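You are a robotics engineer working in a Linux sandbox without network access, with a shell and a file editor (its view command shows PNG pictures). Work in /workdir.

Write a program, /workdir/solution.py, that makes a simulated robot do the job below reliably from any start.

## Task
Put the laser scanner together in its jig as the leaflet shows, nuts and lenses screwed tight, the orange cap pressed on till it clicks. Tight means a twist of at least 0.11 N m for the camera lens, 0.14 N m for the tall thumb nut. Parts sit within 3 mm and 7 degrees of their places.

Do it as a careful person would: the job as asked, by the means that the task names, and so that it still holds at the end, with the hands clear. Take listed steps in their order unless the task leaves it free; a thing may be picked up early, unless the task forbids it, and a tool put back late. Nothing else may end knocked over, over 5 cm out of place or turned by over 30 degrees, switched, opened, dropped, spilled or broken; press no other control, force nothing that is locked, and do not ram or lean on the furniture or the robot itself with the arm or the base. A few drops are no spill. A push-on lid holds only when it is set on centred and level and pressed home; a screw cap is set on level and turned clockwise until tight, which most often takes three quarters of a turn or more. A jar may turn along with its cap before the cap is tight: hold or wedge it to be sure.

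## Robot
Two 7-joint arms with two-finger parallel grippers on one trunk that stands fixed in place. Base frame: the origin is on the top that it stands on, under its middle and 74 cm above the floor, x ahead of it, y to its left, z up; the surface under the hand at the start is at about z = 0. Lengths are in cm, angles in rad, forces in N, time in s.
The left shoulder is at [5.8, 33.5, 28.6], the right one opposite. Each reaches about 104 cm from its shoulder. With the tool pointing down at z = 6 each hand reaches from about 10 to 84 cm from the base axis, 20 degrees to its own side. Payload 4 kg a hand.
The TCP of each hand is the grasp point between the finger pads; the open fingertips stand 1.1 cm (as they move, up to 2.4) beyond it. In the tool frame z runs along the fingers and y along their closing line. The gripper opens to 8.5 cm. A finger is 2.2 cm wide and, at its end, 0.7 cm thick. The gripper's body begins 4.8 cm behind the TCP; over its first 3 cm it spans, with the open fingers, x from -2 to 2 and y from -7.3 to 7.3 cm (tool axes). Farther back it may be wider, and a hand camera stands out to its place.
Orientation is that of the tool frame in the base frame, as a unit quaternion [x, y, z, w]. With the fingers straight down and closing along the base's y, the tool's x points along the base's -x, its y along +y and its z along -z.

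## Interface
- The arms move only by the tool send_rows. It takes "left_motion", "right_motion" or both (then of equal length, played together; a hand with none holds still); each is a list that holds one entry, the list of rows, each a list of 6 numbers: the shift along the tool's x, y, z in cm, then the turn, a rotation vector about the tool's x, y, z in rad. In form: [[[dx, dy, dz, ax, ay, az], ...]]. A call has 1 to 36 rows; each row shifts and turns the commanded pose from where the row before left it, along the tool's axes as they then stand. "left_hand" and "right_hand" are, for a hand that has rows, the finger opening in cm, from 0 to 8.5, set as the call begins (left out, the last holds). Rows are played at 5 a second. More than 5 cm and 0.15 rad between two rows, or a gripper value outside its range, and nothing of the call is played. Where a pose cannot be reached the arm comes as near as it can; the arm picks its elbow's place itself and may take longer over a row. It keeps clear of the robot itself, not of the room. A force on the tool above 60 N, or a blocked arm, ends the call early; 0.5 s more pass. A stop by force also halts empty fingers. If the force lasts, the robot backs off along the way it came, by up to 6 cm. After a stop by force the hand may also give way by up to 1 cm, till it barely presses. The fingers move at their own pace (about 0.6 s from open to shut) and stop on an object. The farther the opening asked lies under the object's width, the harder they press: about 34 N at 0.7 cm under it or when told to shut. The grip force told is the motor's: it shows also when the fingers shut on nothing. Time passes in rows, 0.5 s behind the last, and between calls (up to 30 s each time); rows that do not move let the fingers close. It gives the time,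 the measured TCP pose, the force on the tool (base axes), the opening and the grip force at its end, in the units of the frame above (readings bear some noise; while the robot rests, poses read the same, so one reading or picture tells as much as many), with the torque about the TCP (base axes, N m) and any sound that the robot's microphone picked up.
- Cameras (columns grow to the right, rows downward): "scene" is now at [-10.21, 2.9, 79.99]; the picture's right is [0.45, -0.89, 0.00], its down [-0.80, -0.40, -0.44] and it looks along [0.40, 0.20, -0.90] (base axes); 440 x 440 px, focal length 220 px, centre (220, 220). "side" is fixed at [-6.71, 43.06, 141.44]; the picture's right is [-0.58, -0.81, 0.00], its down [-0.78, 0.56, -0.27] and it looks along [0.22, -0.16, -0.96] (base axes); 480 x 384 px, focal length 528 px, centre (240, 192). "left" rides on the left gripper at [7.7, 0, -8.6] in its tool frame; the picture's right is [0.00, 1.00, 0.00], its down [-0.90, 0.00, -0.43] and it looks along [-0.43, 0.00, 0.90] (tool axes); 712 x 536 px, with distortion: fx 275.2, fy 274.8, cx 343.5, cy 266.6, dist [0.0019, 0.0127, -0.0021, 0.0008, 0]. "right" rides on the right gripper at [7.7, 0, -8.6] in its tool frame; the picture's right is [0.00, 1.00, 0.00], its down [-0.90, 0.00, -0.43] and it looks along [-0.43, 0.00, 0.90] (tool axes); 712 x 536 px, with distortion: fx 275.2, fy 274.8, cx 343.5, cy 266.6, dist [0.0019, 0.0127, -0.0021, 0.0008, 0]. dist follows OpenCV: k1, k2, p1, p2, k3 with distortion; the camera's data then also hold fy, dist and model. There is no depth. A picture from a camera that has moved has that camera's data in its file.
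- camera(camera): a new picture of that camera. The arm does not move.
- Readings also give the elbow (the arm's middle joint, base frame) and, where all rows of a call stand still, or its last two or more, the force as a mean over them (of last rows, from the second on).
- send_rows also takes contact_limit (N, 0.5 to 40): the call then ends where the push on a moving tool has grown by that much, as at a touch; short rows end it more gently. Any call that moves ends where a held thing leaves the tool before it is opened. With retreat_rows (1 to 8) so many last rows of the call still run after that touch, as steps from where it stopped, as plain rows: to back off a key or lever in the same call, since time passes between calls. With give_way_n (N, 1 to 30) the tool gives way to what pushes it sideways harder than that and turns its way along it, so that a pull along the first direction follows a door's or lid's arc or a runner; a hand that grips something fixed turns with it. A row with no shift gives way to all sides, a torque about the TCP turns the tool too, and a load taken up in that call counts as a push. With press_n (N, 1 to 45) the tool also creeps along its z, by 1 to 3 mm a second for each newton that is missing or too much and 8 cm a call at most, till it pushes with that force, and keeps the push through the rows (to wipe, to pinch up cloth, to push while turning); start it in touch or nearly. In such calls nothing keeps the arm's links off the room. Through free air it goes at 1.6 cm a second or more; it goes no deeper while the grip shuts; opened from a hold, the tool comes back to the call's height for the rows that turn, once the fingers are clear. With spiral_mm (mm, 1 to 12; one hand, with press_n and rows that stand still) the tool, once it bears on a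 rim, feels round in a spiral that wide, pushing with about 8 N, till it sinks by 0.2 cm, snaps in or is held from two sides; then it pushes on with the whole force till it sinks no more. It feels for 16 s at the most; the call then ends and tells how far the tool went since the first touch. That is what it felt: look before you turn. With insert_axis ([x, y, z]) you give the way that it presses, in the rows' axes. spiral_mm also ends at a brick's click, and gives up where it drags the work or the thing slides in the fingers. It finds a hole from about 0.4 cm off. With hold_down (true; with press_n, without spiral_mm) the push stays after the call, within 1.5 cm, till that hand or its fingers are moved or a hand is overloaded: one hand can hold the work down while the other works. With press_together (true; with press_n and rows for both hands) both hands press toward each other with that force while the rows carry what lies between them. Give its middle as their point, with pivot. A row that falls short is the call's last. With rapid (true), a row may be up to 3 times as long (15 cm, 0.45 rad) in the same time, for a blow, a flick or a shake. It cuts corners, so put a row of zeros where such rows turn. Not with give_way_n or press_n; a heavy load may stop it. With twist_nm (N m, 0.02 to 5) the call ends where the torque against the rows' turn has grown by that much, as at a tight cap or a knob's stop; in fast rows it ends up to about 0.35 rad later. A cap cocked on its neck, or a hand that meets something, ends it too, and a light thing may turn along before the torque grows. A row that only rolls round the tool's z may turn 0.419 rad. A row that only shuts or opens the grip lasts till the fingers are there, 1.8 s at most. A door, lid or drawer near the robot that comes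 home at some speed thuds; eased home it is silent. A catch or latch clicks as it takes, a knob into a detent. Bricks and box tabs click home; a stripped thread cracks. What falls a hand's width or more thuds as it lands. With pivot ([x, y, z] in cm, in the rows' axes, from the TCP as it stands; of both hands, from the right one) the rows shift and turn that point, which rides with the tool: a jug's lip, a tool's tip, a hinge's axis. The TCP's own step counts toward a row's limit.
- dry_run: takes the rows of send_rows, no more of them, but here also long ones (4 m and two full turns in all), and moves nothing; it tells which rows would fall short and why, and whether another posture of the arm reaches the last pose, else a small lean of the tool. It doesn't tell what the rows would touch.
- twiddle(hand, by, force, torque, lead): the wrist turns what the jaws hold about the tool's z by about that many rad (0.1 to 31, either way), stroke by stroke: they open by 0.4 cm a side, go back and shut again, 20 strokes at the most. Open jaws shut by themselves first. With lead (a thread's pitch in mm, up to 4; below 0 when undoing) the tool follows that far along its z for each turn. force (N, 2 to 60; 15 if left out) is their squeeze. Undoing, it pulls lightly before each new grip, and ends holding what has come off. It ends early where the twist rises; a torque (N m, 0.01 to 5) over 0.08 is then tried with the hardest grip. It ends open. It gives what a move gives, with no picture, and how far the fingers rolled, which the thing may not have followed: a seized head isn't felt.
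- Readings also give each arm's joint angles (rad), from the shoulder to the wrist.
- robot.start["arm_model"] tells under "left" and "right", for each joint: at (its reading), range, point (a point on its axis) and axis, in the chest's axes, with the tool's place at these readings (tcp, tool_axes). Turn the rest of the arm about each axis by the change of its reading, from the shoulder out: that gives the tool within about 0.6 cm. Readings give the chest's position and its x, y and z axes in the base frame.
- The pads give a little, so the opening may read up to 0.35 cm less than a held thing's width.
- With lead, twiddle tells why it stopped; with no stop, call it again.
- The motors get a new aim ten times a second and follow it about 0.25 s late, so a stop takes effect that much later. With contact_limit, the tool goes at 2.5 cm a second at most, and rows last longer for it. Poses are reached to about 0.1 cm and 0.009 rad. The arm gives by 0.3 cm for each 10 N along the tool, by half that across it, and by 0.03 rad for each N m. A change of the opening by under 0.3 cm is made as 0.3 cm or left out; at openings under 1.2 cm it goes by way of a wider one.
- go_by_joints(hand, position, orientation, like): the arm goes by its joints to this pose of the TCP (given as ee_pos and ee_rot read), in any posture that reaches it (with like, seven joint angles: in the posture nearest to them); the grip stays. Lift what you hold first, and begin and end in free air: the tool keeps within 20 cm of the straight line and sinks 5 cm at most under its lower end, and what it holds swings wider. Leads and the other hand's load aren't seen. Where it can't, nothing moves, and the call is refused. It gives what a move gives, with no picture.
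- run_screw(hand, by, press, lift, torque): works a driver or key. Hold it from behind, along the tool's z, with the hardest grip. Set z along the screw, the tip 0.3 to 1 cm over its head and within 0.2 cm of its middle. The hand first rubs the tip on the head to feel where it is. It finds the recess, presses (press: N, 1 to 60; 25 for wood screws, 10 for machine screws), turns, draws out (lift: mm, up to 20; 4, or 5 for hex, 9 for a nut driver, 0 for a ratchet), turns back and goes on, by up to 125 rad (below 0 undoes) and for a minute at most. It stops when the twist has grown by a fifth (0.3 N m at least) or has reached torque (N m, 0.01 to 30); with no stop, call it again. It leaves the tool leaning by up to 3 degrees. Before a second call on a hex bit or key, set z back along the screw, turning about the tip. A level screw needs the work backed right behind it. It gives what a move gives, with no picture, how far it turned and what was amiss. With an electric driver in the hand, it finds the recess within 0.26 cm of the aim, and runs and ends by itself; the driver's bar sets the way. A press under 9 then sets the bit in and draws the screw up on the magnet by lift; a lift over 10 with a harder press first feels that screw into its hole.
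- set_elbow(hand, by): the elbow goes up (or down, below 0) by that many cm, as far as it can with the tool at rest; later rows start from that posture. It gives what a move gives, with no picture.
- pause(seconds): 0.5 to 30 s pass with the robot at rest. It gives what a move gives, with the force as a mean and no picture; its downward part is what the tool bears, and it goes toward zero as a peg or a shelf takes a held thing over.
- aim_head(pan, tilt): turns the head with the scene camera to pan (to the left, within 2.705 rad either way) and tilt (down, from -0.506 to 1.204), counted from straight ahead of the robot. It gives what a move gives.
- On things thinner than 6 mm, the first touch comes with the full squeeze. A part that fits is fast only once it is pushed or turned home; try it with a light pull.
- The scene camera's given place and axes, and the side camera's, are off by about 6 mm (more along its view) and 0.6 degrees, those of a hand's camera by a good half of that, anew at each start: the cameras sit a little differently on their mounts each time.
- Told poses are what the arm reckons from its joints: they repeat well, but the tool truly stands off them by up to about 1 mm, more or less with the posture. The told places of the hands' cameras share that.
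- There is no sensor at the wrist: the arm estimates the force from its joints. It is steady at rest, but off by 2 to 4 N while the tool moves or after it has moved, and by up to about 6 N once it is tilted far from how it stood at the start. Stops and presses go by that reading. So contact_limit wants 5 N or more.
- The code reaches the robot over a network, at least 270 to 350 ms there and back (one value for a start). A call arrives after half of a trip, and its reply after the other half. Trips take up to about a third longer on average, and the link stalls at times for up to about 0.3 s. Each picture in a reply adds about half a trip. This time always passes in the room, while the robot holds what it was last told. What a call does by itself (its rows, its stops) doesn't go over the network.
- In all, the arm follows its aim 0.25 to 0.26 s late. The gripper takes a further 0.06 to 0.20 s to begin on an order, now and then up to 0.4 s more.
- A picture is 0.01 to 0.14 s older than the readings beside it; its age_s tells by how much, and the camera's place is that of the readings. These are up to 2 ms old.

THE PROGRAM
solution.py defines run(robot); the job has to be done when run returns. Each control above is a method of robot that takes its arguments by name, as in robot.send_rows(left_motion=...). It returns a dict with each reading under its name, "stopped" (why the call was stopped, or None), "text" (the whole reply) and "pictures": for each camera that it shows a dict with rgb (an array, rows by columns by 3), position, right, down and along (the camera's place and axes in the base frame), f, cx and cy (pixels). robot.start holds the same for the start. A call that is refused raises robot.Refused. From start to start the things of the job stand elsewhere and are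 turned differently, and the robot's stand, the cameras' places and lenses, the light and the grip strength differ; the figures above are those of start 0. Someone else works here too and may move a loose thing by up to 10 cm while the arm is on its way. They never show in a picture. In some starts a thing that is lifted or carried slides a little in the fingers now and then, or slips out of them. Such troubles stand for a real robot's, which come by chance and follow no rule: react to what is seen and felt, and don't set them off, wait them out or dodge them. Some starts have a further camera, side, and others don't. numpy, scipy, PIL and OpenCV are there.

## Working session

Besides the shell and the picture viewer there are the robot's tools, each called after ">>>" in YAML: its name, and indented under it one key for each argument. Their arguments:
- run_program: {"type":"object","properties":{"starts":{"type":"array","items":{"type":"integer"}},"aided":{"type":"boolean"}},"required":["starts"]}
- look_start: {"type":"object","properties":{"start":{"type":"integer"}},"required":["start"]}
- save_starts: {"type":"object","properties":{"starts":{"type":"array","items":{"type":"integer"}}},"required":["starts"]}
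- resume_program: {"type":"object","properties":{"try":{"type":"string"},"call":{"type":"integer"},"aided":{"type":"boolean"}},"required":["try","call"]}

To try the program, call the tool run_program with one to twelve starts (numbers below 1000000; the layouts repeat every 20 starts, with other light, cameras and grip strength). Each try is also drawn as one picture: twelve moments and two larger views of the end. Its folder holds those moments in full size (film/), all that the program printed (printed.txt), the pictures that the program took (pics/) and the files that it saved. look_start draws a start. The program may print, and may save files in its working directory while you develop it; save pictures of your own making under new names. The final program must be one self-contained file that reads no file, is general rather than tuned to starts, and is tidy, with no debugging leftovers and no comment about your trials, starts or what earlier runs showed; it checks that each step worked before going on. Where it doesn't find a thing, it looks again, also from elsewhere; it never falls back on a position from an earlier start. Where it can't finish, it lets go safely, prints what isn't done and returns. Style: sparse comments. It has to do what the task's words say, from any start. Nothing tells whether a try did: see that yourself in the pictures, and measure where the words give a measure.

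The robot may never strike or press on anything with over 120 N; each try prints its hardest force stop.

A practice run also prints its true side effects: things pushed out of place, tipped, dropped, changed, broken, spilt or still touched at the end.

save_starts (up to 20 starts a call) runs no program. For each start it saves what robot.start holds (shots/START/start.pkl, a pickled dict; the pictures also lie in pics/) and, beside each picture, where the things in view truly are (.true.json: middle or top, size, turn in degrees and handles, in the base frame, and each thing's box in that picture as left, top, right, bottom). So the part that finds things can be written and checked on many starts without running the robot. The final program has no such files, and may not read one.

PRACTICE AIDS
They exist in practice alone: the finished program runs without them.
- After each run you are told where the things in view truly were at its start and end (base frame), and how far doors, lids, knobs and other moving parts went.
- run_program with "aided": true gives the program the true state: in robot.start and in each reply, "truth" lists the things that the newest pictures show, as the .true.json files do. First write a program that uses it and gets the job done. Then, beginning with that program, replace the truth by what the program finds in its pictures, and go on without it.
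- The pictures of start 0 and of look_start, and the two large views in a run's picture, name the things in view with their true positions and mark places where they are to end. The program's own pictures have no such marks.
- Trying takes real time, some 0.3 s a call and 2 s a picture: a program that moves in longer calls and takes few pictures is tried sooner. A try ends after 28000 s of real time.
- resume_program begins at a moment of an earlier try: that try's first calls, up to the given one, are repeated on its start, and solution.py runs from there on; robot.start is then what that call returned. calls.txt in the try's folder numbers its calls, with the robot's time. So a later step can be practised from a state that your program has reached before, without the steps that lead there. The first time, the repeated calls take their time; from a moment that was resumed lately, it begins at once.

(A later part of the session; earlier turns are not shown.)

>>> run_program:
  starts: [1,2,3,4,5,7,8,9,10,11,12,13]
  aided: true

```text
start 1: the program ran to its end; ended at 108 s after 67 calls; force stops 0; side effects: none; picture: runs/008_start1/film.png
truly, at the start (base frame, cm): assembly jig middle [24.9, 24.4, 1.2], turned 6.0 degrees; back shell middle [36.0, 58.1, 4.0], turned -98.0 degrees; circuit card middle [16.4, 48.5, 2.1], turned -90.0 degrees; front cover middle [25.4, 54.0, 1.9], turned -90.0 degrees; laser module middle [28.2, 3.2, 2.9], turned -75.0 degrees; camera module middle [38.1, 6.4, 2.9], turned 161.0 degrees; lamp ring middle [13.8, 10.6, 1.0], turned 11.0 degrees; camera module middle [37.4, -15.6, 2.5], turned -115.0 degrees; lamp ring middle [29.9, -14.9, 1.0], turned -23.0 degrees; camera lens middle [19.7, 9.8,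 2.5], turned -111.0 degrees; tall thumb nut middle [22.0, 2.8, 2.0], turned -79.0 degrees; camera lens middle [14.5, -1.1, 2.5], turned -135.0 degrees; tall thumb nut middle [20.0, -9.0, 2.0], turned 162.0 degrees; laser window cap middle [28.8, -4.1, 1.5], turned 125.0 degrees; optics parts board middle [26.4, -2.0, 1.0], turned -90.0 degrees; laser scanner leaflet middle [52.6, 25.8, 13.3], turned -89.0 degrees
truly, at the end (base frame, cm): assembly jig middle [24.9, 24.4, 1.2], turned 6.0 degrees; back shell middle [36.0, 58.1, 4.0], turned -98.0 degrees; flat battery middle [11.7, 57.1, 0.5], turned -93.0 degrees; circuit card middle [16.4, 48.5, 2.1], turned -90.0 degrees; front cover middle [25.4, 54.0, 1.9], turned -90.0 degrees; laser module middle [28.2, 3.2, 2.9], turned -75.0 degrees; camera module middle [38.1, 6.4, 2.9], turned 161.0 degrees; lamp ring middle [13.8, 10.6, 1.0], turned 11.0 degrees; camera module middle [37.4, -15.6, 2.5], turned -115.0 degrees; lamp ring middle [29.9, -14.9, 1.0], turned -23.0 degrees; camera lens middle [19.7, 9.8, 2.5], turned -111.0 degrees; tall thumb nut middle [22.0, 2.8, 2.0], turned -79.0 degrees; camera lens middle [14.5, -1.1, 2.5], turned -135.0 degrees; tall thumb nut middle [20.0, -9.0, 2.0], turned 162.0 degrees; laser window cap middle [28.8, -4.1, 1.5], turned 125.0 degrees; casing parts board middle [26.4, 54.0, 0.8], turned -90.0 degrees
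table 64.0 -40.0 93.0

start 2: the program ran to its end; ended at 109 s after 68 calls; force stops 0; side effects: none; picture: runs/008_start2/film.png
truly, at the start (base frame, cm): assembly jig middle [28.1, 23.5, 1.2], turned -178.0 degrees; back shell middle [37.3, 48.8, 4.1], turned 85.0 degrees; circuit card middle [20.1, 43.5, 2.1], turned -96.0 degrees; front cover middle [29.1, 50.9, 1.9], turned 91.0 degrees; laser module middle [16.3, -8.4, 0.9], turned 91.0 degrees; camera module middle [45.4, -3.9, 2.6], turned 117.0 degrees; lamp ring middle [42.1, 6.0, 1.0], turned 176.0 degrees; camera module middle [33.4, -16.8, 2.9], turned 22.0 degrees; lamp ring middle [34.7, -5.4, 1.3], turned -1.0 degrees; camera lens middle [29.1, -10.7, 2.5], turned 176.0 degrees; tall thumb nut middle [28.5, -16.6, 2.0], turned -66.0 degrees; camera lens middle [34.6, 1.6, 2.5], turned 100.0 degrees; tall thumb nut middle [24.3, -4.3, 2.0], turned -85.0 degrees; laser window cap middle [20.1, -3.5, 1.5], turned 110.0 degrees; optics parts board middle [31.4, -7.0, 1.0], turned -90.0 degrees; laser scanner leaflet middle [56.4, 21.0, 13.3], turned -90.0 degrees
truly, at the end (base frame, cm): assembly jig middle [28.1, 23.5, 1.2], turned -178.0 degrees; back shell middle [37.3, 48.8, 4.1], turned 85.0 degrees; flat battery middle [16.2, 49.1, 0.5], turned 83.0 degrees; circuit card middle [20.1, 43.5, 2.1], turned -96.0 degrees; front cover middle [29.1, 50.9, 1.9], turned 91.0 degrees; laser module middle [16.3, -8.4, 0.9], turned 91.0 degrees; camera module middle [45.4, -3.9, 2.6], turned 117.0 degrees; lamp ring middle [42.1, 6.0, 1.0], turned 176.0 degrees; camera module middle [33.4, -16.8, 2.9], turned 22.0 degrees; lamp ring middle [34.7, -5.4, 1.3], turned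 -1.0 degrees; camera lens middle [29.1, -10.7, 2.5], turned 176.0 degrees; tall thumb nut middle [28.5, -16.6, 2.0], turned -66.0 degrees; camera lens middle [34.6, 1.6, 2.5], turned 100.0 degrees; tall thumb nut middle [24.3, -4.3, 2.0], turned -85.0 degrees; laser window cap middle [20.1, -3.5, 1.5], turned 110.0 degrees; casing parts board middle [30.6, 47.9, 0.8], turned -96.0 degrees
table 71.0 -47.0 88.0

start 3: the program ran to its end; ended at 104 s after 70 calls; force stops 0; side effects: none; picture: runs/008_start3/film.png
truly, at the start (base frame, cm): assembly jig middle [29.9, 6.3, 1.2], turned -75.0 degrees; back shell middle [43.7, 41.6, 3.9], turned -102.0 degrees; flat battery middle [26.2, 46.6, 2.1], turned -99.0 degrees; circuit card middle [24.4, 35.3, 2.1], turned -99.0 degrees; front cover middle [31.7, 44.3, 1.9], turned 78.0 degrees; laser module middle [35.7, -28.3, 2.9], turned -79.0 degrees; camera module middle [47.7, -18.6, 2.9], turned 94.0 degrees; lamp ring middle [34.2, -17.0, 1.3], turned -107.0 degrees; camera module middle [50.8, -33.5, 2.5], turned -114.0 degrees; lamp ring middle [37.3, -34.5, 1.1], turned 92.0 degrees; camera lens middle [34.6, -23.1, 2.5], turned -174.0 degrees; tall thumb nut middle [40.7, -15.5, 2.0], turned 65.0 degrees; camera lens middle [21.1, -37.3, 1.4], turned 144.0 degrees; tall thumb nut middle [48.1, -25.0, 2.0], turned -138.0 degrees; laser window cap middle [25.8, -23.4, 1.5], turned 14.0 degrees; laser scanner leaflet middle [63.0, 1.6, 13.3], turned -90.0 degrees
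truly, at the end (base frame, cm): assembly jig middle [29.9, 6.3, 1.2], turned -75.0 degrees; back shell middle [43.7, 41.6, 3.9], turned -102.0 degrees; flat battery middle [26.2, 46.6, 2.1], turned -99.0 degrees; circuit card middle [24.4, 35.3, 2.1], turned -99.0 degrees; front cover middle [31.7, 44.3, 1.9], turned 78.0 degrees; laser module middle [35.7, -28.3, 2.9], turned -79.0 degrees; camera module middle [47.7, -18.6, 2.9], turned 94.0 degrees; lamp ring middle [34.2, -17.0, 1.3], turned -107.0 degrees; camera module middle [50.8, -33.5, 2.5], turned -114.0 degrees; lamp ring middle [37.3, -34.5, 1.1], turned 92.0 degrees; camera lens middle [34.6, -23.1, 2.5], turned -174.0 degrees; tall thumb nut middle [40.7, -15.5, 2.0], turned 65.0 degrees; camera lens middle [21.1, -37.3, 1.4], turned 144.0 degrees; tall thumb nut middle [48.1, -25.0, 2.0], turned -138.0 degrees; laser window cap middle [25.8, -23.4, 1.5], turned 14.0 degrees; casing parts board middle [35.1, 39.1, 0.8], turned -99.0 degrees
table 76.0 -61.0 76.0

start 4: the program ran to its end; ended at 123 s after 79 calls; force stops 0; side effects: none; picture: runs/008_start4/film.png
truly, at the start (base frame, cm): assembly jig middle [30.9, 21.0, 1.2], turned -90.0 degrees; back shell middle [40.3, 56.3, 4.0], turned -104.0 degrees; flat battery middle [21.5, 60.6, 2.1], turned -98.0 degrees; circuit card middle [20.0, 49.2, 2.1], turned -98.0 degrees; front cover middle [27.1, 58.5, 1.9], turned 79.0 degrees; laser module middle [23.2, -10.6, 2.9], turned 42.0 degrees; camera module middle [37.4, 4.2, 2.9], turned -15.0 degrees; lamp ring middle [33.4, -19.7, 1.1], turned -91.0 degrees; camera module middle [46.0, -17.8, 2.4], turned 93.0 degrees; lamp ring middle [17.4, -5.3, 1.0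], turned -175.0 degrees; camera lens middle [32.7, -10.8, 2.5], turned 133.0 degrees; tall thumb nut middle [23.2, 5.9, 1.2], turned -10.0 degrees; camera lens middle [28.0, -22.6, 1.4], turned -2.0 degrees; tall thumb nut middle [38.4, -15.8, 2.0], turned 62.0 degrees; laser window cap middle [45.9, -9.6, 1.0], turned -81.0 degrees; casing parts board middle [30.6, 53.3, 0.8], turned -98.0 degrees
truly, at the end (base frame, cm): assembly jig middle [30.9, 21.0, 1.2], turned -90.0 degrees; back shell middle [40.3, 56.3, 4.0], turned -104.0 degrees; flat battery middle [21.5, 60.6, 2.1], turned -98.0 degrees; circuit card middle [20.0, 49.2, 2.1], turned -98.0 degrees; front cover middle [27.1, 58.5, 1.9], turned 79.0 degrees; laser module middle [23.2, -10.6, 2.9], turned 42.0 degrees; camera module middle [37.4, 4.2, 2.9], turned -15.0 degrees; lamp ring middle [33.4, -19.7, 1.1], turned -91.0 degrees; camera module middle [46.0, -17.8, 2.4], turned 93.0 degrees; lamp ring middle [17.4, -5.3, 1.0], turned -175.0 degrees; camera lens middle [26.8, -15.4, 2.2], turned 127.0 degrees; tall thumb nut middle [23.2, 5.9, 1.2], turned -10.0 degrees; camera lens middle [28.0, -22.6, 1.4], turned -2.0 degrees; tall thumb nut middle [38.4, -15.8, 2.0], turned 62.0 degrees; laser window cap middle [45.9, -9.6, 1.0], turned -81.0 degrees; casing parts board middle [30.6, 53.3, 0.8], turned -98.0 degrees
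table 71.0 -47.0 89.0

start 5: the program ran to its end; ended at 115 s after 70 calls; force stops 0; side effects: none; picture: runs/008_start5/film.png
truly, at the start (base frame, cm): assembly jig middle [35.5, 22.2, 1.2], turned -105.0 degrees; back shell middle [39.3, 52.3, 3.9], turned 98.0 degrees; flat battery middle [24.1, 59.8, 2.1], turned -71.0 degrees; circuit card middle [21.4, 43.5, 2.1], turned -90.0 degrees; front cover middle [30.4, 49.0, 1.9], turned -90.0 degrees; laser module middle [38.0, -18.8, 2.9], turned 32.0 degrees; camera module middle [27.7, -13.1, 2.9], turned 109.0 degrees; lamp ring middle [33.4, 0.5, 1.3], turned -90.0 degrees; camera module middle [45.4, -9.7, 2.6], turned 120.0 degrees; lamp ring middle [18.0, 0.2, 1.1], turned 29.0 degrees; camera lens middle [39.8, -0.8, 2.5], turned 30.0 degrees; tall thumb nut middle [21.2, -10.5, 2.0], turned 171.0 degrees; camera lens middle [45.5, -23.5, 1.4], turned -159.0 degrees; tall thumb nut middle [33.2, -17.8, 2.0], turned 47.0 degrees; laser window cap middle [27.9, 0.6, 1.5], turned -69.0 degrees; laser scanner leaflet middle [56.7, 17.1, 13.3], turned -90.0 degrees
truly, at the end (base frame, cm): assembly jig middle [35.5, 22.2, 1.2], turned -105.0 degrees; back shell middle [39.3, 52.3, 3.9], turned 98.0 degrees; flat battery middle [24.1, 59.8, 2.1], turned -71.0 degrees; circuit card middle [21.4, 43.5, 2.1], turned -90.0 degrees; front cover middle [30.4, 49.0, 1.9], turned -90.0 degrees; laser module middle [38.0, -18.8, 2.9], turned 32.0 degrees; camera module middle [27.7, -13.1, 2.9], turned 109.0 degrees; lamp ring middle [33.4, 0.5, 1.3], turned -90.0 degrees; camera module middle [45.4, -9.7, 2.6], turned 120.0 degrees; lamp ring middle [18.0, 0.2, 1.1], turned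 29.0 degrees; camera lens middle [39.8, -0.8, 2.5], turned 30.0 degrees; tall thumb nut middle [21.2, -10.5, 2.0], turned 171.0 degrees; camera lens middle [45.5, -23.5, 1.4], turned -159.0 degrees; tall thumb nut middle [33.2, -17.8, 2.0], turned 47.0 degrees; laser window cap middle [27.9, 0.6, 1.5], turned -69.0 degrees; casing parts board middle [31.4, 49.0, 0.8], turned -90.0 degrees
table 70.0 -47.0 89.0

start 7: the program ran to its end; ended at 111 s after 67 calls; force stops 0; side effects: none; picture: runs/008_start7/film.png
truly, at the start (base frame, cm): assembly jig middle [23.4, 17.3, 1.2], turned -166.0 degrees; back shell middle [35.2, 59.8, 3.7], turned -70.0 degrees; flat battery middle [12.3, 59.3, 1.8], turned 32.0 degrees; circuit card middle [16.4, 43.5, 2.1], turned -90.0 degrees; front cover middle [23.7, 55.8, 1.9], turned 91.0 degrees; laser module middle [27.8, 1.3, 2.9], turned -8.0 degrees; camera module middle [14.9, -5.3, 2.9], turned -80.0 degrees; lamp ring middle [34.6, -1.2, 1.3], turned -114.0 degrees; camera module middle [41.0, -17.8, 2.5], turned 80.0 degrees; lamp ring middle [21.7, -19.3, 1.1], turned 44.0 degrees; camera lens middle [14.4, 3.9, 2.5], turned 154.0 degrees; tall thumb nut middle [31.1, 6.0, 1.2], turned -159.0 degrees; camera lens middle [22.5, -12.2, 2.5], turned 21.0 degrees; tall thumb nut middle [28.0, -5.4, 2.0], turned -129.0 degrees; laser window cap middle [14.4, -15.3, 1.5], turned -91.0 degrees; laser scanner leaflet middle [52.7, 24.2, 13.3], turned -92.0 degrees
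truly, at the end (base frame, cm): assembly jig middle [23.4, 17.3, 1.2], turned -166.0 degrees; back shell middle [35.2, 59.8, 3.7], turned -70.0 degrees; flat battery middle [12.3, 59.3, 1.8], turned 32.0 degrees; circuit card middle [16.4, 43.5, 2.1], turned -90.0 degrees; front cover middle [23.7, 55.8, 1.9], turned 91.0 degrees; laser module middle [27.8, 1.3, 2.9], turned -8.0 degrees; camera module middle [14.9, -5.3, 2.9], turned -80.0 degrees; lamp ring middle [34.6, -1.2, 1.3], turned -114.0 degrees; camera module middle [41.0, -17.8, 2.5], turned 80.0 degrees; lamp ring middle [21.7, -19.3, 1.1], turned 44.0 degrees; camera lens middle [14.4, 3.9, 2.5], turned 154.0 degrees; tall thumb nut middle [31.1, 6.0, 1.2], turned -159.0 degrees; camera lens middle [22.5, -12.2, 2.5], turned 21.0 degrees; tall thumb nut middle [28.0, -5.4, 2.0], turned -129.0 degrees; laser window cap middle [14.4, -15.3, 1.5], turned -91.0 degrees; casing parts board middle [26.4, 49.0, 0.8], turned -90.0 degrees
table 63.0 -46.0 89.0

start 8: the program ran to its end; ended at 117 s after 71 calls; force stops 0; side effects: none; picture: runs/008_start8/film.png
truly, at the start (base frame, cm): assembly jig middle [29.5, 25.8, 1.2], turned -109.0 degrees; back shell middle [47.8, 64.9, 3.8], turned 122.0 degrees; flat battery middle [25.4, 58.6, 2.1], turned -3.0 degrees; circuit card middle [24.7, 52.2, 2.1], turned -92.0 degrees; front cover middle [33.8, 57.4, 1.9], turned -92.0 degrees; laser module middle [39.7, -11.7, 2.9], turned -68.0 degrees; camera module middle [45.8, 9.0, 2.9], turned 47.0 degrees; lamp ring middle [36.5, 3.2, 1.3], turned 76.0 degrees; camera module middle [53.0, -0.3, 1.5], turned 9.0 degrees; lamp ring middle [39.6, -6.0, 1.3], turned -117.0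 degrees; camera lens middle [32.8, -7.4, 2.5], turned 47.0 degrees; tall thumb nut middle [22.7, 1.6, 1.2], turned 141.0 degrees; camera lens middle [30.0, -18.7, 1.4], turned -177.0 degrees; tall thumb nut middle [24.9, -5.6, 2.0], turned 84.0 degrees; laser window cap middle [22.5, 8.7, 1.1], turned 17.0 degrees; optics parts board middle [36.4, -2.0, 1.0], turned -90.0 degrees
truly, at the end (base frame, cm): assembly jig middle [29.5, 25.8, 1.2], turned -109.0 degrees; back shell middle [47.8, 64.9, 3.8], turned 122.0 degrees; flat battery middle [25.4, 58.6, 2.1], turned -3.0 degrees; circuit card middle [24.7, 52.2, 2.1], turned -92.0 degrees; front cover middle [33.8, 57.4, 1.9], turned -92.0 degrees; laser module middle [39.7, -11.7, 2.9], turned -68.0 degrees; camera module middle [45.8, 9.0, 2.9], turned 47.0 degrees; lamp ring middle [36.5, 3.2, 1.3], turned 76.0 degrees; camera module middle [53.0, -0.3, 1.5], turned 9.0 degrees; lamp ring middle [39.6, -6.0, 1.3], turned -117.0 degrees; camera lens middle [32.8, -7.4, 2.5], turned 47.0 degrees; tall thumb nut middle [22.7, 1.6, 1.2], turned 141.0 degrees; camera lens middle [30.0, -18.7, 1.4], turned -177.0 degrees; tall thumb nut middle [24.9, -5.6, 2.0], turned 84.0 degrees; laser window cap middle [22.5, 8.7, 1.1], turned 17.0 degrees; casing parts board middle [34.8, 57.4, 0.8], turned -92.0 degrees
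table 71.0 -42.0 93.0

start 9: the program ran to its end; ended at 120 s after 72 calls; force stops 0; side effects: none; picture: runs/008_start9/film.png
truly, at the start (base frame, cm): assembly jig middle [32.7, 24.6, 1.2], turned -173.0 degrees; back shell middle [42.1, 59.9, 4.1], turned -81.0 degrees; flat battery middle [26.6, 65.8, 2.1], turned 43.0 degrees; circuit card middle [24.7, 51.4, 2.1], turned -81.0 degrees; front cover middle [34.7, 52.7, 1.9], turned -83.0 degrees; laser module middle [32.6, 3.9, 2.9], turned -132.0 degrees; camera module middle [27.2, 8.5, 2.9], turned 99.0 degrees; lamp ring middle [39.4, 8.7, 1.3], turned 26.0 degrees; camera module middle [47.9, -10.4, 2.9], turned 151.0 degrees; lamp ring middle [35.5, -9.4, 1.3], turned -123.0 degrees; camera lens middle [28.7, -18.4, 1.4], turned 8.0 degrees; tall thumb nut middle [44.8, -3.9, 2.0], turned -63.0 degrees; camera lens middle [34.0, -1.4, 2.5], turned -53.0 degrees; tall thumb nut middle [41.8, -18.2, 1.2], turned -68.0 degrees; laser window cap middle [46.0, 4.0, 1.5], turned 53.0 degrees; optics parts board middle [36.4, -2.0, 1.0], turned -90.0 degrees
truly, at the end (base frame, cm): assembly jig middle [32.7, 24.6, 1.2], turned -173.0 degrees; back shell middle [42.1, 59.9, 4.1], turned -81.0 degrees; flat battery middle [26.6, 65.8, 2.1], turned 43.0 degrees; circuit card middle [24.7, 51.4, 2.1], turned -81.0 degrees; front cover middle [34.7, 52.7, 1.9], turned -83.0 degrees; laser module middle [32.6, 3.9, 2.9], turned -132.0 degrees; camera module middle [27.2, 8.5, 2.9], turned 99.0 degrees; lamp ring middle [39.4, 8.7, 1.3], turned 26.0 degrees; camera module middle [47.9, -10.4, 2.9], turned 151.0 degrees; lamp ring middle [35.5, -9.4, 1.3], turned -123.0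 degrees; camera lens middle [28.7, -18.4, 1.4], turned 8.0 degrees; tall thumb nut middle [44.8, -3.9, 2.0], turned -63.0 degrees; camera lens middle [34.0, -1.4, 2.5], turned -53.0 degrees; tall thumb nut middle [41.8, -18.2, 1.2], turned -68.0 degrees; laser window cap middle [46.0, 4.0, 1.5], turned 53.0 degrees; casing parts board middle [33.7, 58.4, 0.8], turned -81.0 degrees
table 75.0 -41.0 98.0

start 10: the program ran to its end; ended at 117 s after 75 calls; force stops 0; side effects: none; picture: runs/008_start10/film.png
truly, at the start (base frame, cm): assembly jig middle [28.4, 8.9, 1.2], turned -5.0 degrees; back shell middle [42.7, 37.4, 4.0], turned 82.0 degrees; flat battery middle [16.0, 34.8, 0.5], turned 91.0 degrees; circuit card middle [21.4, 23.5, 2.1], turned -90.0 degrees; front cover middle [31.6, 36.8, 1.9], turned 90.0 degrees; laser module middle [16.1, -18.5, 0.9], turned 91.0 degrees; camera module middle [14.7, -26.6, 1.5], turned 90.0 degrees; lamp ring middle [33.1, -15.2, 1.3], turned -13.0 degrees; camera module middle [26.6, -16.0, 2.9], turned -45.0 degrees; lamp ring middle [25.9, -26.1, 1.3], turned 128.0 degrees; camera lens middle [43.8, -20.6, 2.5], turned 104.0 degrees; tall thumb nut middle [43.6, -15.6, 2.0], turned -171.0 degrees; camera lens middle [47.4, -27.4, 1.4], turned 92.0 degrees; tall thumb nut middle [38.7, -23.4, 2.0], turned 27.0 degrees; laser window cap middle [26.7, -39.6, 1.2], turned -65.0 degrees; laser scanner leaflet middle [57.2, 2.7, 13.3], turned -90.0 degrees
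truly, at the end (base frame, cm): assembly jig middle [28.4, 8.9, 1.2], turned -5.0 degrees; back shell middle [42.7, 37.4, 4.0], turned 82.0 degrees; flat battery middle [16.0, 34.8, 0.5], turned 91.0 degrees; circuit card middle [21.4, 23.5, 2.1], turned -90.0 degrees; front cover middle [31.6, 36.8, 1.9], turned 90.0 degrees; laser module middle [16.1, -18.5, 0.9], turned 91.0 degrees; camera module middle [14.7, -26.6, 1.5], turned 90.0 degrees; lamp ring middle [33.1, -15.2, 1.3], turned -13.0 degrees; camera module middle [26.6, -16.0, 2.9], turned -45.0 degrees; lamp ring middle [25.9, -26.1, 1.3], turned 128.0 degrees; camera lens middle [43.8, -20.6, 2.5], turned 104.0 degrees; tall thumb nut middle [43.6, -15.6, 2.0], turned -171.0 degrees; camera lens middle [47.4, -27.4, 1.4], turned 92.0 degrees; tall thumb nut middle [38.7, -23.4, 2.0], turned 27.0 degrees; laser window cap middle [26.7, -39.6, 1.2], turned -65.0 degrees; casing parts board middle [31.4, 29.0, 0.8], turned -90.0 degrees
table 70.0 -68.0 67.0

start 11: the program ran to its end; ended at 121 s after 75 calls; force stops 0; side effects: none; picture: runs/008_start11/film.png
truly, at the start (base frame, cm): assembly jig middle [27.8, 4.0, 1.2], turned -10.0 degrees; back shell middle [41.3, 32.9, 3.9], turned 94.0 degrees; flat battery middle [18.5, 40.6, 2.1], turned -153.0 degrees; circuit card middle [20.7, 23.9, 2.1], turned -89.0 degrees; front cover middle [26.6, 26.9, 1.9], turned 96.0 degrees; laser module middle [24.6, -12.8, 0.9], turned -175.0 degrees; camera module middle [43.1, -14.0, 2.6], turned -49.0 degrees; lamp ring middle [42.5, -39.0, 1.2], turned -113.0 degrees; camera module middle [34.2, -34.5, 2.9], turned 135.0 degrees; lamp ring middle [41.1, -21.8, 1.3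], turned 75.0 degrees; camera lens middle [20.1, -24.3, 2.5], turned -101.0 degrees; tall thumb nut middle [39.9, -32.5, 2.0], turned 170.0 degrees; camera lens middle [28.1, -22.2, 2.5], turned -108.0 degrees; tall thumb nut middle [28.5, -31.6, 2.0], turned 121.0 degrees; laser window cap middle [28.4, -41.9, 0.7], turned 18.0 degrees; laser scanner leaflet middle [57.6, 1.7, 13.3], turned -89.0 degrees
truly, at the end (base frame, cm): assembly jig middle [27.8, 4.0, 1.2], turned -10.0 degrees; back shell middle [41.3, 32.9, 3.9], turned 94.0 degrees; flat battery middle [18.5, 40.6, 2.1], turned -153.0 degrees; circuit card middle [20.7, 23.9, 2.1], turned -89.0 degrees; front cover middle [26.6, 26.9, 1.9], turned 96.0 degrees; laser module middle [24.6, -12.8, 0.9], turned -175.0 degrees; camera module middle [43.1, -14.0, 2.6], turned -49.0 degrees; lamp ring middle [42.5, -39.0, 1.2], turned -113.0 degrees; camera module middle [34.2, -34.5, 2.9], turned 135.0 degrees; lamp ring middle [41.1, -21.8, 1.3], turned 75.0 degrees; camera lens middle [20.1, -24.3, 2.5], turned -101.0 degrees; tall thumb nut middle [39.9, -32.5, 2.0], turned 170.0 degrees; camera lens middle [28.1, -22.2, 2.5], turned -108.0 degrees; tall thumb nut middle [28.5, -31.6, 2.0], turned 121.0 degrees; laser window cap middle [28.4, -41.9, 0.7], turned 18.0 degrees; casing parts board middle [30.6, 29.6, 0.8], turned -89.0 degrees
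table 71.0 -65.0 71.0

start 12: the program ran to its end; ended at 123 s after 72 calls; force stops 0; side effects: none; picture: runs/008_start12/film.png
truly, at the start (base frame, cm): assembly jig middle [29.4, 27.0, 1.2], turned 35.0 degrees; back shell middle [44.4, 60.2, 3.5], turned -89.0 degrees; flat battery middle [17.1, 64.2, 0.5], turned -91.0 degrees; circuit card middle [21.7, 48.3, 2.1], turned -89.0 degrees; front cover middle [30.6, 54.0, 1.9], turned -89.0 degrees; laser module middle [21.0, 12.1, 0.9], turned -1.0 degrees; camera module middle [36.4, -2.0, 2.9], turned 114.0 degrees; lamp ring middle [33.7, 7.9, 1.3], turned -48.0 degrees; camera module middle [27.7, 5.1, 2.9], turned -13.0 degrees; lamp ring middle [28.8, -13.7, 1.3], turned -180.0 degrees; camera lens middle [13.8, -11.0, 1.4], turned -92.0 degrees; tall thumb nut middle [28.9, -6.8, 2.0], turned -13.0 degrees; camera lens middle [40.4, -11.0, 2.5], turned -177.0 degrees; tall thumb nut middle [41.1, 14.4, 1.1], turned -70.0 degrees; laser window cap middle [19.9, -4.3, 1.5], turned 178.0 degrees; optics parts board middle [31.4, -2.0, 1.0], turned -90.0 degrees
truly, at the end (base frame, cm): assembly jig middle [29.4, 27.0, 1.2], turned 35.0 degrees; back shell middle [44.4, 60.2, 3.5], turned -89.0 degrees; flat battery middle [17.1, 64.2, 0.5], turned -91.0 degrees; circuit card middle [21.7, 48.3, 2.1], turned -89.0 degrees; front cover middle [30.6, 54.0, 1.9], turned -89.0 degrees; laser module middle [21.0, 12.1, 0.9], turned -1.0 degrees; camera module middle [36.4, -2.0, 2.9], turned 114.0 degrees; lamp ring middle [33.7, 7.9, 1.3], turned -48.0 degrees; camera module middle [27.7, 5.1, 2.9], turned -13.0 degrees; lamp ring middle [28.8, -13.7, 1.3], turned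 -180.0 degrees; camera lens middle [13.8, -11.0, 1.4], turned -92.0 degrees; tall thumb nut middle [28.9, -6.8, 2.0], turned -13.0 degrees; camera lens middle [40.4, -11.0, 2.5], turned -177.0 degrees; tall thumb nut middle [41.1, 14.4, 1.1], turned -70.0 degrees; laser window cap middle [19.9, -4.3, 1.5], turned 178.0 degrees; casing parts board middle [31.6, 54.0, 0.8], turned -89.0 degrees
table 69.0 -42.0 94.0

start 13: the program ran to its end; ended at 106 s after 63 calls; force stops 0; side effects: none; picture: runs/008_start13/film.png
truly, at the start (base frame, cm): assembly jig middle [26.5, 2.1, 1.2], turned 174.0 degrees; back shell middle [34.2, 33.7, 4.1], turned -93.0 degrees; flat battery middle [25.0, 27.2, 2.1], turned 53.0 degrees; circuit card middle [15.4, 29.0, 2.1], turned -93.0 degrees; front cover middle [23.5, 43.9, 1.9], turned -78.0 degrees; laser module middle [32.5, -30.2, 2.9], turned 129.0 degrees; camera module middle [37.4, -17.9, 2.9], turned -76.0 degrees; lamp ring middle [38.6, -26.8, 1.3], turned 55.0 degrees; camera module middle [15.2, -23.0, 2.9], turned -10.0 degrees; lamp ring middle [22.6, -20.8, 1.3], turned 140.0 degrees; camera lens middle [29.7, -16.4, 2.5], turned -175.0 degrees; tall thumb nut middle [26.8, -9.0, 1.2], turned 113.0 degrees; camera lens middle [23.3, -27.0, 2.5], turned 161.0 degrees; tall thumb nut middle [8.5, -12.2, 1.2], turned -144.0 degrees; laser window cap middle [35.6, -12.5, 1.5], turned -6.0 degrees; laser scanner leaflet middle [52.7, 5.9, 13.3], turned -88.0 degrees
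truly, at the end (base frame, cm): assembly jig middle [26.5, 2.1, 1.2], turned 174.0 degrees; back shell middle [34.2, 33.7, 4.1], turned -93.0 degrees; flat battery middle [25.0, 27.2, 2.1], turned 53.0 degrees; circuit card middle [15.4, 29.0, 2.1], turned -93.0 degrees; front cover middle [23.5, 43.9, 1.9], turned -78.0 degrees; laser module middle [32.5, -30.2, 2.9], turned 129.0 degrees; camera module middle [37.4, -17.9, 2.9], turned -76.0 degrees; lamp ring middle [38.6, -26.8, 1.3], turned 55.0 degrees; camera module middle [15.2, -23.0, 2.9], turned -10.0 degrees; lamp ring middle [22.6, -20.8, 1.3], turned 140.0 degrees; camera lens middle [29.7, -16.4, 2.5], turned -175.0 degrees; tall thumb nut middle [26.8, -9.0, 1.2], turned 113.0 degrees; camera lens middle [23.3, -27.0, 2.5], turned 161.0 degrees; tall thumb nut middle [8.5, -12.2, 1.2], turned -144.0 degrees; laser window cap middle [35.6, -12.5, 1.5], turned -6.0 degrees; casing parts board middle [25.7, 34.0, 0.8], turned -93.0 degrees
table 64.0 -61.0 74.0
```

>>> run_program:
  starts: [14,15,16,17,18,19]
  aided: true

```text
start 14: the program ran to its end; ended at 111 s after 69 calls; force stops 0; side effects: none; picture: runs/009_start14/film.png
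truly, at the start (base frame, cm): assembly jig middle [31.1, 10.8, 1.2], turned -165.0 degrees; back shell middle [44.0, 35.2, 4.1], turned -90.0 degrees; flat battery middle [22.7, 43.6, 2.1], turned -114.0 degrees; circuit card middle [25.5, 29.5, 2.1], turned -90.0 degrees; front cover middle [32.0, 45.3, 1.9], turned 107.0 degrees; laser module middle [46.1, -16.5, 2.9], turned 178.0 degrees; camera module middle [41.1, -35.6, 2.4], turned 74.0 degrees; lamp ring middle [39.5, -9.7, 1.3], turned 174.0 degrees; camera module middle [33.4, -20.5, 2.9], turned -65.0 degrees; lamp ring middle [36.3, -30.0, 1.3], turned 26.0 degrees; camera lens middle [51.1, -27.6, 1.4], turned -99.0 degrees; tall thumb nut middle [23.4, -25.7, 2.0], turned -90.0 degrees; camera lens middle [22.9, -31.2, 2.5], turned -167.0 degrees; tall thumb nut middle [47.2, -4.2, 1.2], turned -24.0 degrees; laser window cap middle [29.6, -25.4, 1.5], turned 102.0 degrees; laser scanner leaflet middle [62.3, 11.6, 13.3], turned -92.0 degrees
truly, at the end (base frame, cm): assembly jig middle [31.1, 10.8, 1.2], turned -165.0 degrees; back shell middle [44.0, 35.2, 4.1], turned -90.0 degrees; flat battery middle [22.7, 43.6, 2.1], turned -114.0 degrees; circuit card middle [25.5, 29.5, 2.1], turned -90.0 degrees; front cover middle [32.0, 45.3, 1.9], turned 107.0 degrees; laser module middle [46.1, -16.5, 2.9], turned 178.0 degrees; camera module middle [41.1, -35.6, 2.4], turned 74.0 degrees; lamp ring middle [39.5, -9.7, 1.3], turned 174.0 degrees; camera module middle [33.4, -20.5, 2.9], turned -65.0 degrees; lamp ring middle [36.3, -30.0, 1.3], turned 26.0 degrees; camera lens middle [51.1, -27.6, 1.4], turned -99.0 degrees; tall thumb nut middle [23.4, -25.7, 2.0], turned -90.0 degrees; camera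 lens middle [22.9, -31.2, 2.5], turned -167.0 degrees; tall thumb nut middle [47.2, -4.2, 1.2], turned -24.0 degrees; laser window cap middle [29.6, -25.4, 1.5], turned 102.0 degrees; casing parts board middle [35.5, 35.0, 0.8], turned -90.0 degrees
table 73.0 -62.0 72.0

start 15: the program ran to its end; ended at 111 s after 73 calls; force stops 0; side effects: none; picture: runs/009_start15/film.png
truly, at the start (base frame, cm): assembly jig middle [35.6, 19.1, 1.2], turned 31.0 degrees; back shell middle [47.9, 53.3, 4.0], turned 54.0 degrees; flat battery middle [29.2, 55.7, 2.1], turned 69.0 degrees; circuit card middle [24.5, 43.0, 2.1], turned -96.0 degrees; front cover middle [34.0, 47.4, 1.9], turned -96.0 degrees; laser module middle [52.4, -16.1, 0.9], turned 90.0 degrees; camera module middle [42.2, -16.3, 2.9], turned -114.0 degrees; lamp ring middle [35.7, -2.8, 1.3], turned -131.0 degrees; camera module middle [33.4, -17.6, 2.9], turned -94.0 degrees; lamp ring middle [22.9, -20.2, 1.1], turned -161.0 degrees; camera lens middle [24.7, -0.6, 2.5], turned -44.0 degrees; tall thumb nut middle [30.7, -23.5, 2.0], turned -89.0 degrees; camera lens middle [27.4, -10.0, 2.5], turned -88.0 degrees; tall thumb nut middle [53.4, -19.7, 1.1], turned 89.0 degrees; laser window cap middle [46.4, -24.9, 1.1], turned -105.0 degrees; laser scanner leaflet middle [62.3, 18.2, 13.3], turned -92.0 degrees
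truly, at the end (base frame, cm): assembly jig middle [35.6, 19.1, 1.2], turned 31.0 degrees; back shell middle [47.9, 53.3, 4.0], turned 54.0 degrees; flat battery middle [29.2, 55.7, 2.1], turned 69.0 degrees; circuit card middle [24.5, 43.0, 2.1], turned -96.0 degrees; front cover middle [34.0, 47.4, 1.9], turned -96.0 degrees; laser module middle [52.4, -16.1, 0.9], turned 90.0 degrees; camera module middle [42.2, -16.3, 2.9], turned -114.0 degrees; lamp ring middle [35.7, -2.8, 1.3], turned -131.0 degrees; camera module middle [33.4, -17.6, 2.9], turned -94.0 degrees; lamp ring middle [22.9, -20.2, 1.1], turned -161.0 degrees; camera lens middle [24.7, -0.6, 2.5], turned -44.0 degrees; tall thumb nut middle [30.7, -23.5, 2.0], turned -89.0 degrees; camera lens middle [27.4, -10.0, 2.5], turned -88.0 degrees; tall thumb nut middle [53.4, -19.7, 1.1], turned 89.0 degrees; laser window cap middle [46.4, -24.9, 1.1], turned -105.0 degrees; casing parts board middle [35.0, 47.3, 0.8], turned -96.0 degrees
table 76.0 -51.0 85.0

start 16: the program ran to its end; ended at 108 s after 66 calls; force stops 0; side effects: none; picture: runs/009_start16/film.png
truly, at the start (base frame, cm): assembly jig middle [31.9, 12.3, 1.2], turned -37.0 degrees; back shell middle [43.5, 48.5, 3.6], turned -71.0 degrees; flat battery middle [15.2, 45.9, 0.5], turned -64.0 degrees; circuit card middle [21.1, 33.5, 2.1], turned -89.0 degrees; front cover middle [30.0, 39.1, 1.9], turned -89.0 degrees; laser module middle [23.8, -29.2, 2.9], turned 157.0 degrees; camera module middle [19.3, -28.5, 2.9], turned -9.0 degrees; lamp ring middle [17.9, -22.4, 1.2], turned -165.0 degrees; camera module middle [40.7, -6.2, 2.9], turned 128.0 degrees; lamp ring middle [30.5, -22.5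, 1.3], turned -101.0 degrees; camera lens middle [26.1, -10.8, 2.5], turned 140.0 degrees; tall thumb nut middle [32.2, -4.2, 1.2], turned -170.0 degrees; camera lens middle [36.3, -16.5, 2.5], turned -50.0 degrees; tall thumb nut middle [23.5, -21.1, 2.0], turned 117.0 degrees; laser window cap middle [16.9, -9.0, 1.0], turned 75.0 degrees; laser scanner leaflet middle [57.7, 10.8, 13.3], turned -90.0 degrees
truly, at the end (base frame, cm): assembly jig middle [31.9, 12.3, 1.2], turned -37.0 degrees; back shell middle [43.5, 48.5, 3.6], turned -71.0 degrees; flat battery middle [15.2, 45.9, 0.5], turned -64.0 degrees; circuit card middle [21.1, 33.5, 2.1], turned -89.0 degrees; front cover middle [30.0, 39.1, 1.9], turned -89.0 degrees; laser module middle [23.8, -29.2, 2.9], turned 157.0 degrees; camera module middle [19.3, -28.5, 2.9], turned -9.0 degrees; lamp ring middle [17.9, -22.4, 1.2], turned -165.0 degrees; camera module middle [40.7, -6.2, 2.9], turned 128.0 degrees; lamp ring middle [30.5, -22.5, 1.3], turned -101.0 degrees; camera lens middle [26.1, -10.8, 2.5], turned 140.0 degrees; tall thumb nut middle [32.2, -4.2, 1.2], turned -170.0 degrees; camera lens middle [36.3, -16.5, 2.5], turned -50.0 degrees; tall thumb nut middle [23.5, -21.1, 2.0], turned 117.0 degrees; laser window cap middle [16.9, -9.0, 1.0], turned 75.0 degrees; casing parts board middle [31.0, 39.1, 0.8], turned -89.0 degrees
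table 71.0 -56.0 79.0

start 17: the program ran to its end; ended at 98 s after 62 calls; force stops 0; side effects: none; picture: runs/009_start17/film.png
truly, at the start (base frame, cm): assembly jig middle [27.2, 6.2, 1.2], turned -148.0 degrees; back shell middle [43.1, 33.5, 4.1], turned -91.0 degrees; flat battery middle [24.8, 39.8, 2.1], turned -91.0 degrees; circuit card middle [24.5, 28.3, 2.1], turned -91.0 degrees; front cover middle [33.6, 33.5, 1.9], turned -91.0 degrees; laser module middle [23.9, -27.3, 2.9], turned 151.0 degrees; camera module middle [35.8, -25.1, 2.9], turned 166.0 degrees; lamp ring middle [36.0, -12.7, 1.3], turned 159.0 degrees; camera module middle [32.4, -31.4, 2.9], turned -162.0 degrees; lamp ring middle [43.2, -30.8, 1.3], turned 50.0 degrees; camera lens middle [29.7, -11.9, 2.5], turned -88.0 degrees; tall thumb nut middle [25.6, -10.7, 2.0], turned -178.0 degrees; camera lens middle [53.7, -21.7, 1.4], turned -91.0 degrees; tall thumb nut middle [46.0, -10.2, 2.0], turned 139.0 degrees; laser window cap middle [25.7, -19.1, 1.5], turned 122.0 degrees; optics parts board middle [36.4, -22.0, 1.0], turned -90.0 degrees
truly, at the end (base frame, cm): assembly jig middle [27.2, 6.2, 1.2], turned -148.0 degrees; back shell middle [43.1, 33.5, 4.1], turned -91.0 degrees; flat battery middle [24.8, 39.8, 2.1], turned -91.0 degrees; circuit card middle [24.5, 28.3, 2.1], turned -91.0 degrees; front cover middle [33.6, 33.5, 1.9], turned -91.0 degrees; laser module middle [23.9, -27.3, 2.9], turned 151.0 degrees; camera module middle [35.8, -25.1, 2.9], turned 166.0 degrees; lamp ring middle [36.0, -12.7, 1.3], turned 159.0 degrees; camera module middle [32.4, -31.4, 2.9], turned -162.0 degrees; lamp ring middle [43.2,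 -30.8, 1.3], turned 50.0 degrees; camera lens middle [29.7, -11.9, 2.5], turned -88.0 degrees; tall thumb nut middle [25.6, -10.7, 2.0], turned -178.0 degrees; camera lens middle [53.7, -21.7, 1.4], turned -91.0 degrees; tall thumb nut middle [46.0, -10.2, 2.0], turned 139.0 degrees; laser window cap middle [25.7, -19.1, 1.5], turned 122.0 degrees; casing parts board middle [34.6, 33.5, 0.8], turned -91.0 degrees
table 75.0 -60.0 74.0

start 18: the program ran to its end; ended at 98 s after 62 calls; force stops 0; side effects: none; picture: runs/009_start18/film.png
truly, at the start (base frame, cm): assembly jig middle [36.1, 9.0, 1.2], turned -5.0 degrees; back shell middle [43.3, 40.4, 4.1], turned -83.0 degrees; flat battery middle [24.2, 43.8, 2.1], turned -83.0 degrees; circuit card middle [25.8, 32.4, 2.1], turned -83.0 degrees; front cover middle [30.5, 44.1, 1.9], turned -85.0 degrees; laser module middle [26.4, -12.3, 2.9], turned -135.0 degrees; camera module middle [41.6, -30.3, 2.9], turned 13.0 degrees; lamp ring middle [37.5, -20.7, 1.3], turned -113.0 degrees; camera module middle [26.1, -24.9, 2.9], turned 167.0 degrees; lamp ring middle [34.5, -29.7, 1.3], turned -30.0 degrees; camera lens middle [24.4, -17.7, 2.5], turned 137.0 degrees; tall thumb nut middle [46.9, -29.1, 2.0], turned -88.0 degrees; camera lens middle [23.8, -31.3, 2.5], turned 113.0 degrees; tall thumb nut middle [43.3, -9.4, 1.2], turned -137.0 degrees; laser window cap middle [37.7, -10.7, 1.1], turned -1.0 degrees; laser scanner leaflet middle [63.3, 1.8, 13.3], turned -91.0 degrees
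truly, at the end (base frame, cm): assembly jig middle [36.1, 9.0, 1.2], turned -5.0 degrees; back shell middle [43.3, 40.4, 4.1], turned -83.0 degrees; flat battery middle [24.2, 43.8, 2.1], turned -83.0 degrees; circuit card middle [25.8, 32.4, 2.1], turned -83.0 degrees; front cover middle [30.5, 44.1, 1.9], turned -85.0 degrees; laser module middle [26.4, -12.3, 2.9], turned -135.0 degrees; camera module middle [41.6, -30.3, 2.9], turned 13.0 degrees; lamp ring middle [37.5, -20.7, 1.3], turned -113.0 degrees; camera module middle [26.1, -24.9, 2.9], turned 167.0 degrees; lamp ring middle [34.5, -29.7, 1.3], turned -30.0 degrees; camera lens middle [24.4, -17.7, 2.5], turned 137.0 degrees; tall thumb nut middle [46.9, -29.1, 2.0], turned -88.0 degrees; camera lens middle [23.8, -31.3, 2.5], turned 113.0 degrees; tall thumb nut middle [43.3, -9.4, 1.2], turned -137.0 degrees; laser window cap middle [37.7, -10.7, 1.1], turned -1.0 degrees; casing parts board middle [34.9, 39.1, 0.8], turned -83.0 degrees
table 73.0 -61.0 72.0

start 19: the program ran to its end; ended at 106 s after 67 calls; force stops 0; side effects: none; picture: runs/009_start19/film.png
truly, at the start (base frame, cm): assembly jig middle [29.1, -1.0, 1.2], turned -170.0 degrees; back shell middle [44.8, 36.8, 4.1], turned -90.0 degrees; flat battery middle [24.4, 46.4, 2.1], turned 48.0 degrees; circuit card middle [26.4, 31.1, 2.1], turned -90.0 degrees; front cover middle [35.3, 36.6, 1.9], turned -90.0 degrees; laser module middle [30.9, -29.0, 2.9], turned -138.0 degrees; camera module middle [50.7, -19.3, 2.6], turned 125.0 degrees; lamp ring middle [34.2, -13.2, 1.3], turned 128.0 degrees; camera module middle [45.5, -13.7, 2.9], turned -76.0 degrees; lamp ring middle [24.5, -30.4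, 1.3], turned -13.0 degrees; camera lens middle [32.2, -23.8, 2.5], turned -36.0 degrees; tall thumb nut middle [17.9, -21.4, 1.1], turned 10.0 degrees; camera lens middle [29.8, -33.6, 2.5], turned 89.0 degrees; tall thumb nut middle [40.9, -18.8, 2.0], turned 148.0 degrees; laser window cap middle [44.3, -25.9, 1.5], turned 77.0 degrees; laser scanner leaflet middle [63.0, 5.6, 13.3], turned -89.0 degrees
truly, at the end (base frame, cm): assembly jig middle [29.1, -1.0, 1.2], turned -170.0 degrees; back shell middle [44.8, 36.8, 4.1], turned -90.0 degrees; flat battery middle [24.4, 46.4, 2.1], turned 48.0 degrees; circuit card middle [26.4, 31.1, 2.1], turned -90.0 degrees; front cover middle [35.3, 36.6, 1.9], turned -90.0 degrees; laser module middle [30.9, -29.0, 2.9], turned -138.0 degrees; camera module middle [50.7, -19.3, 2.6], turned 125.0 degrees; lamp ring middle [34.2, -13.2, 1.3], turned 128.0 degrees; camera module middle [45.5, -13.7, 2.9], turned -76.0 degrees; lamp ring middle [24.5, -30.4, 1.3], turned -13.0 degrees; camera lens middle [32.2, -23.8, 2.5], turned -36.0 degrees; tall thumb nut middle [17.9, -21.4, 1.1], turned 10.0 degrees; camera lens middle [29.8, -33.6, 2.5], turned 89.0 degrees; tall thumb nut middle [40.9, -18.8, 2.0], turned 148.0 degrees; laser window cap middle [44.3, -25.9, 1.5], turned 77.0 degrees; casing parts board middle [36.3, 36.6, 0.8], turned -90.0 degrees
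table 73.0 -61.0 74.0
```

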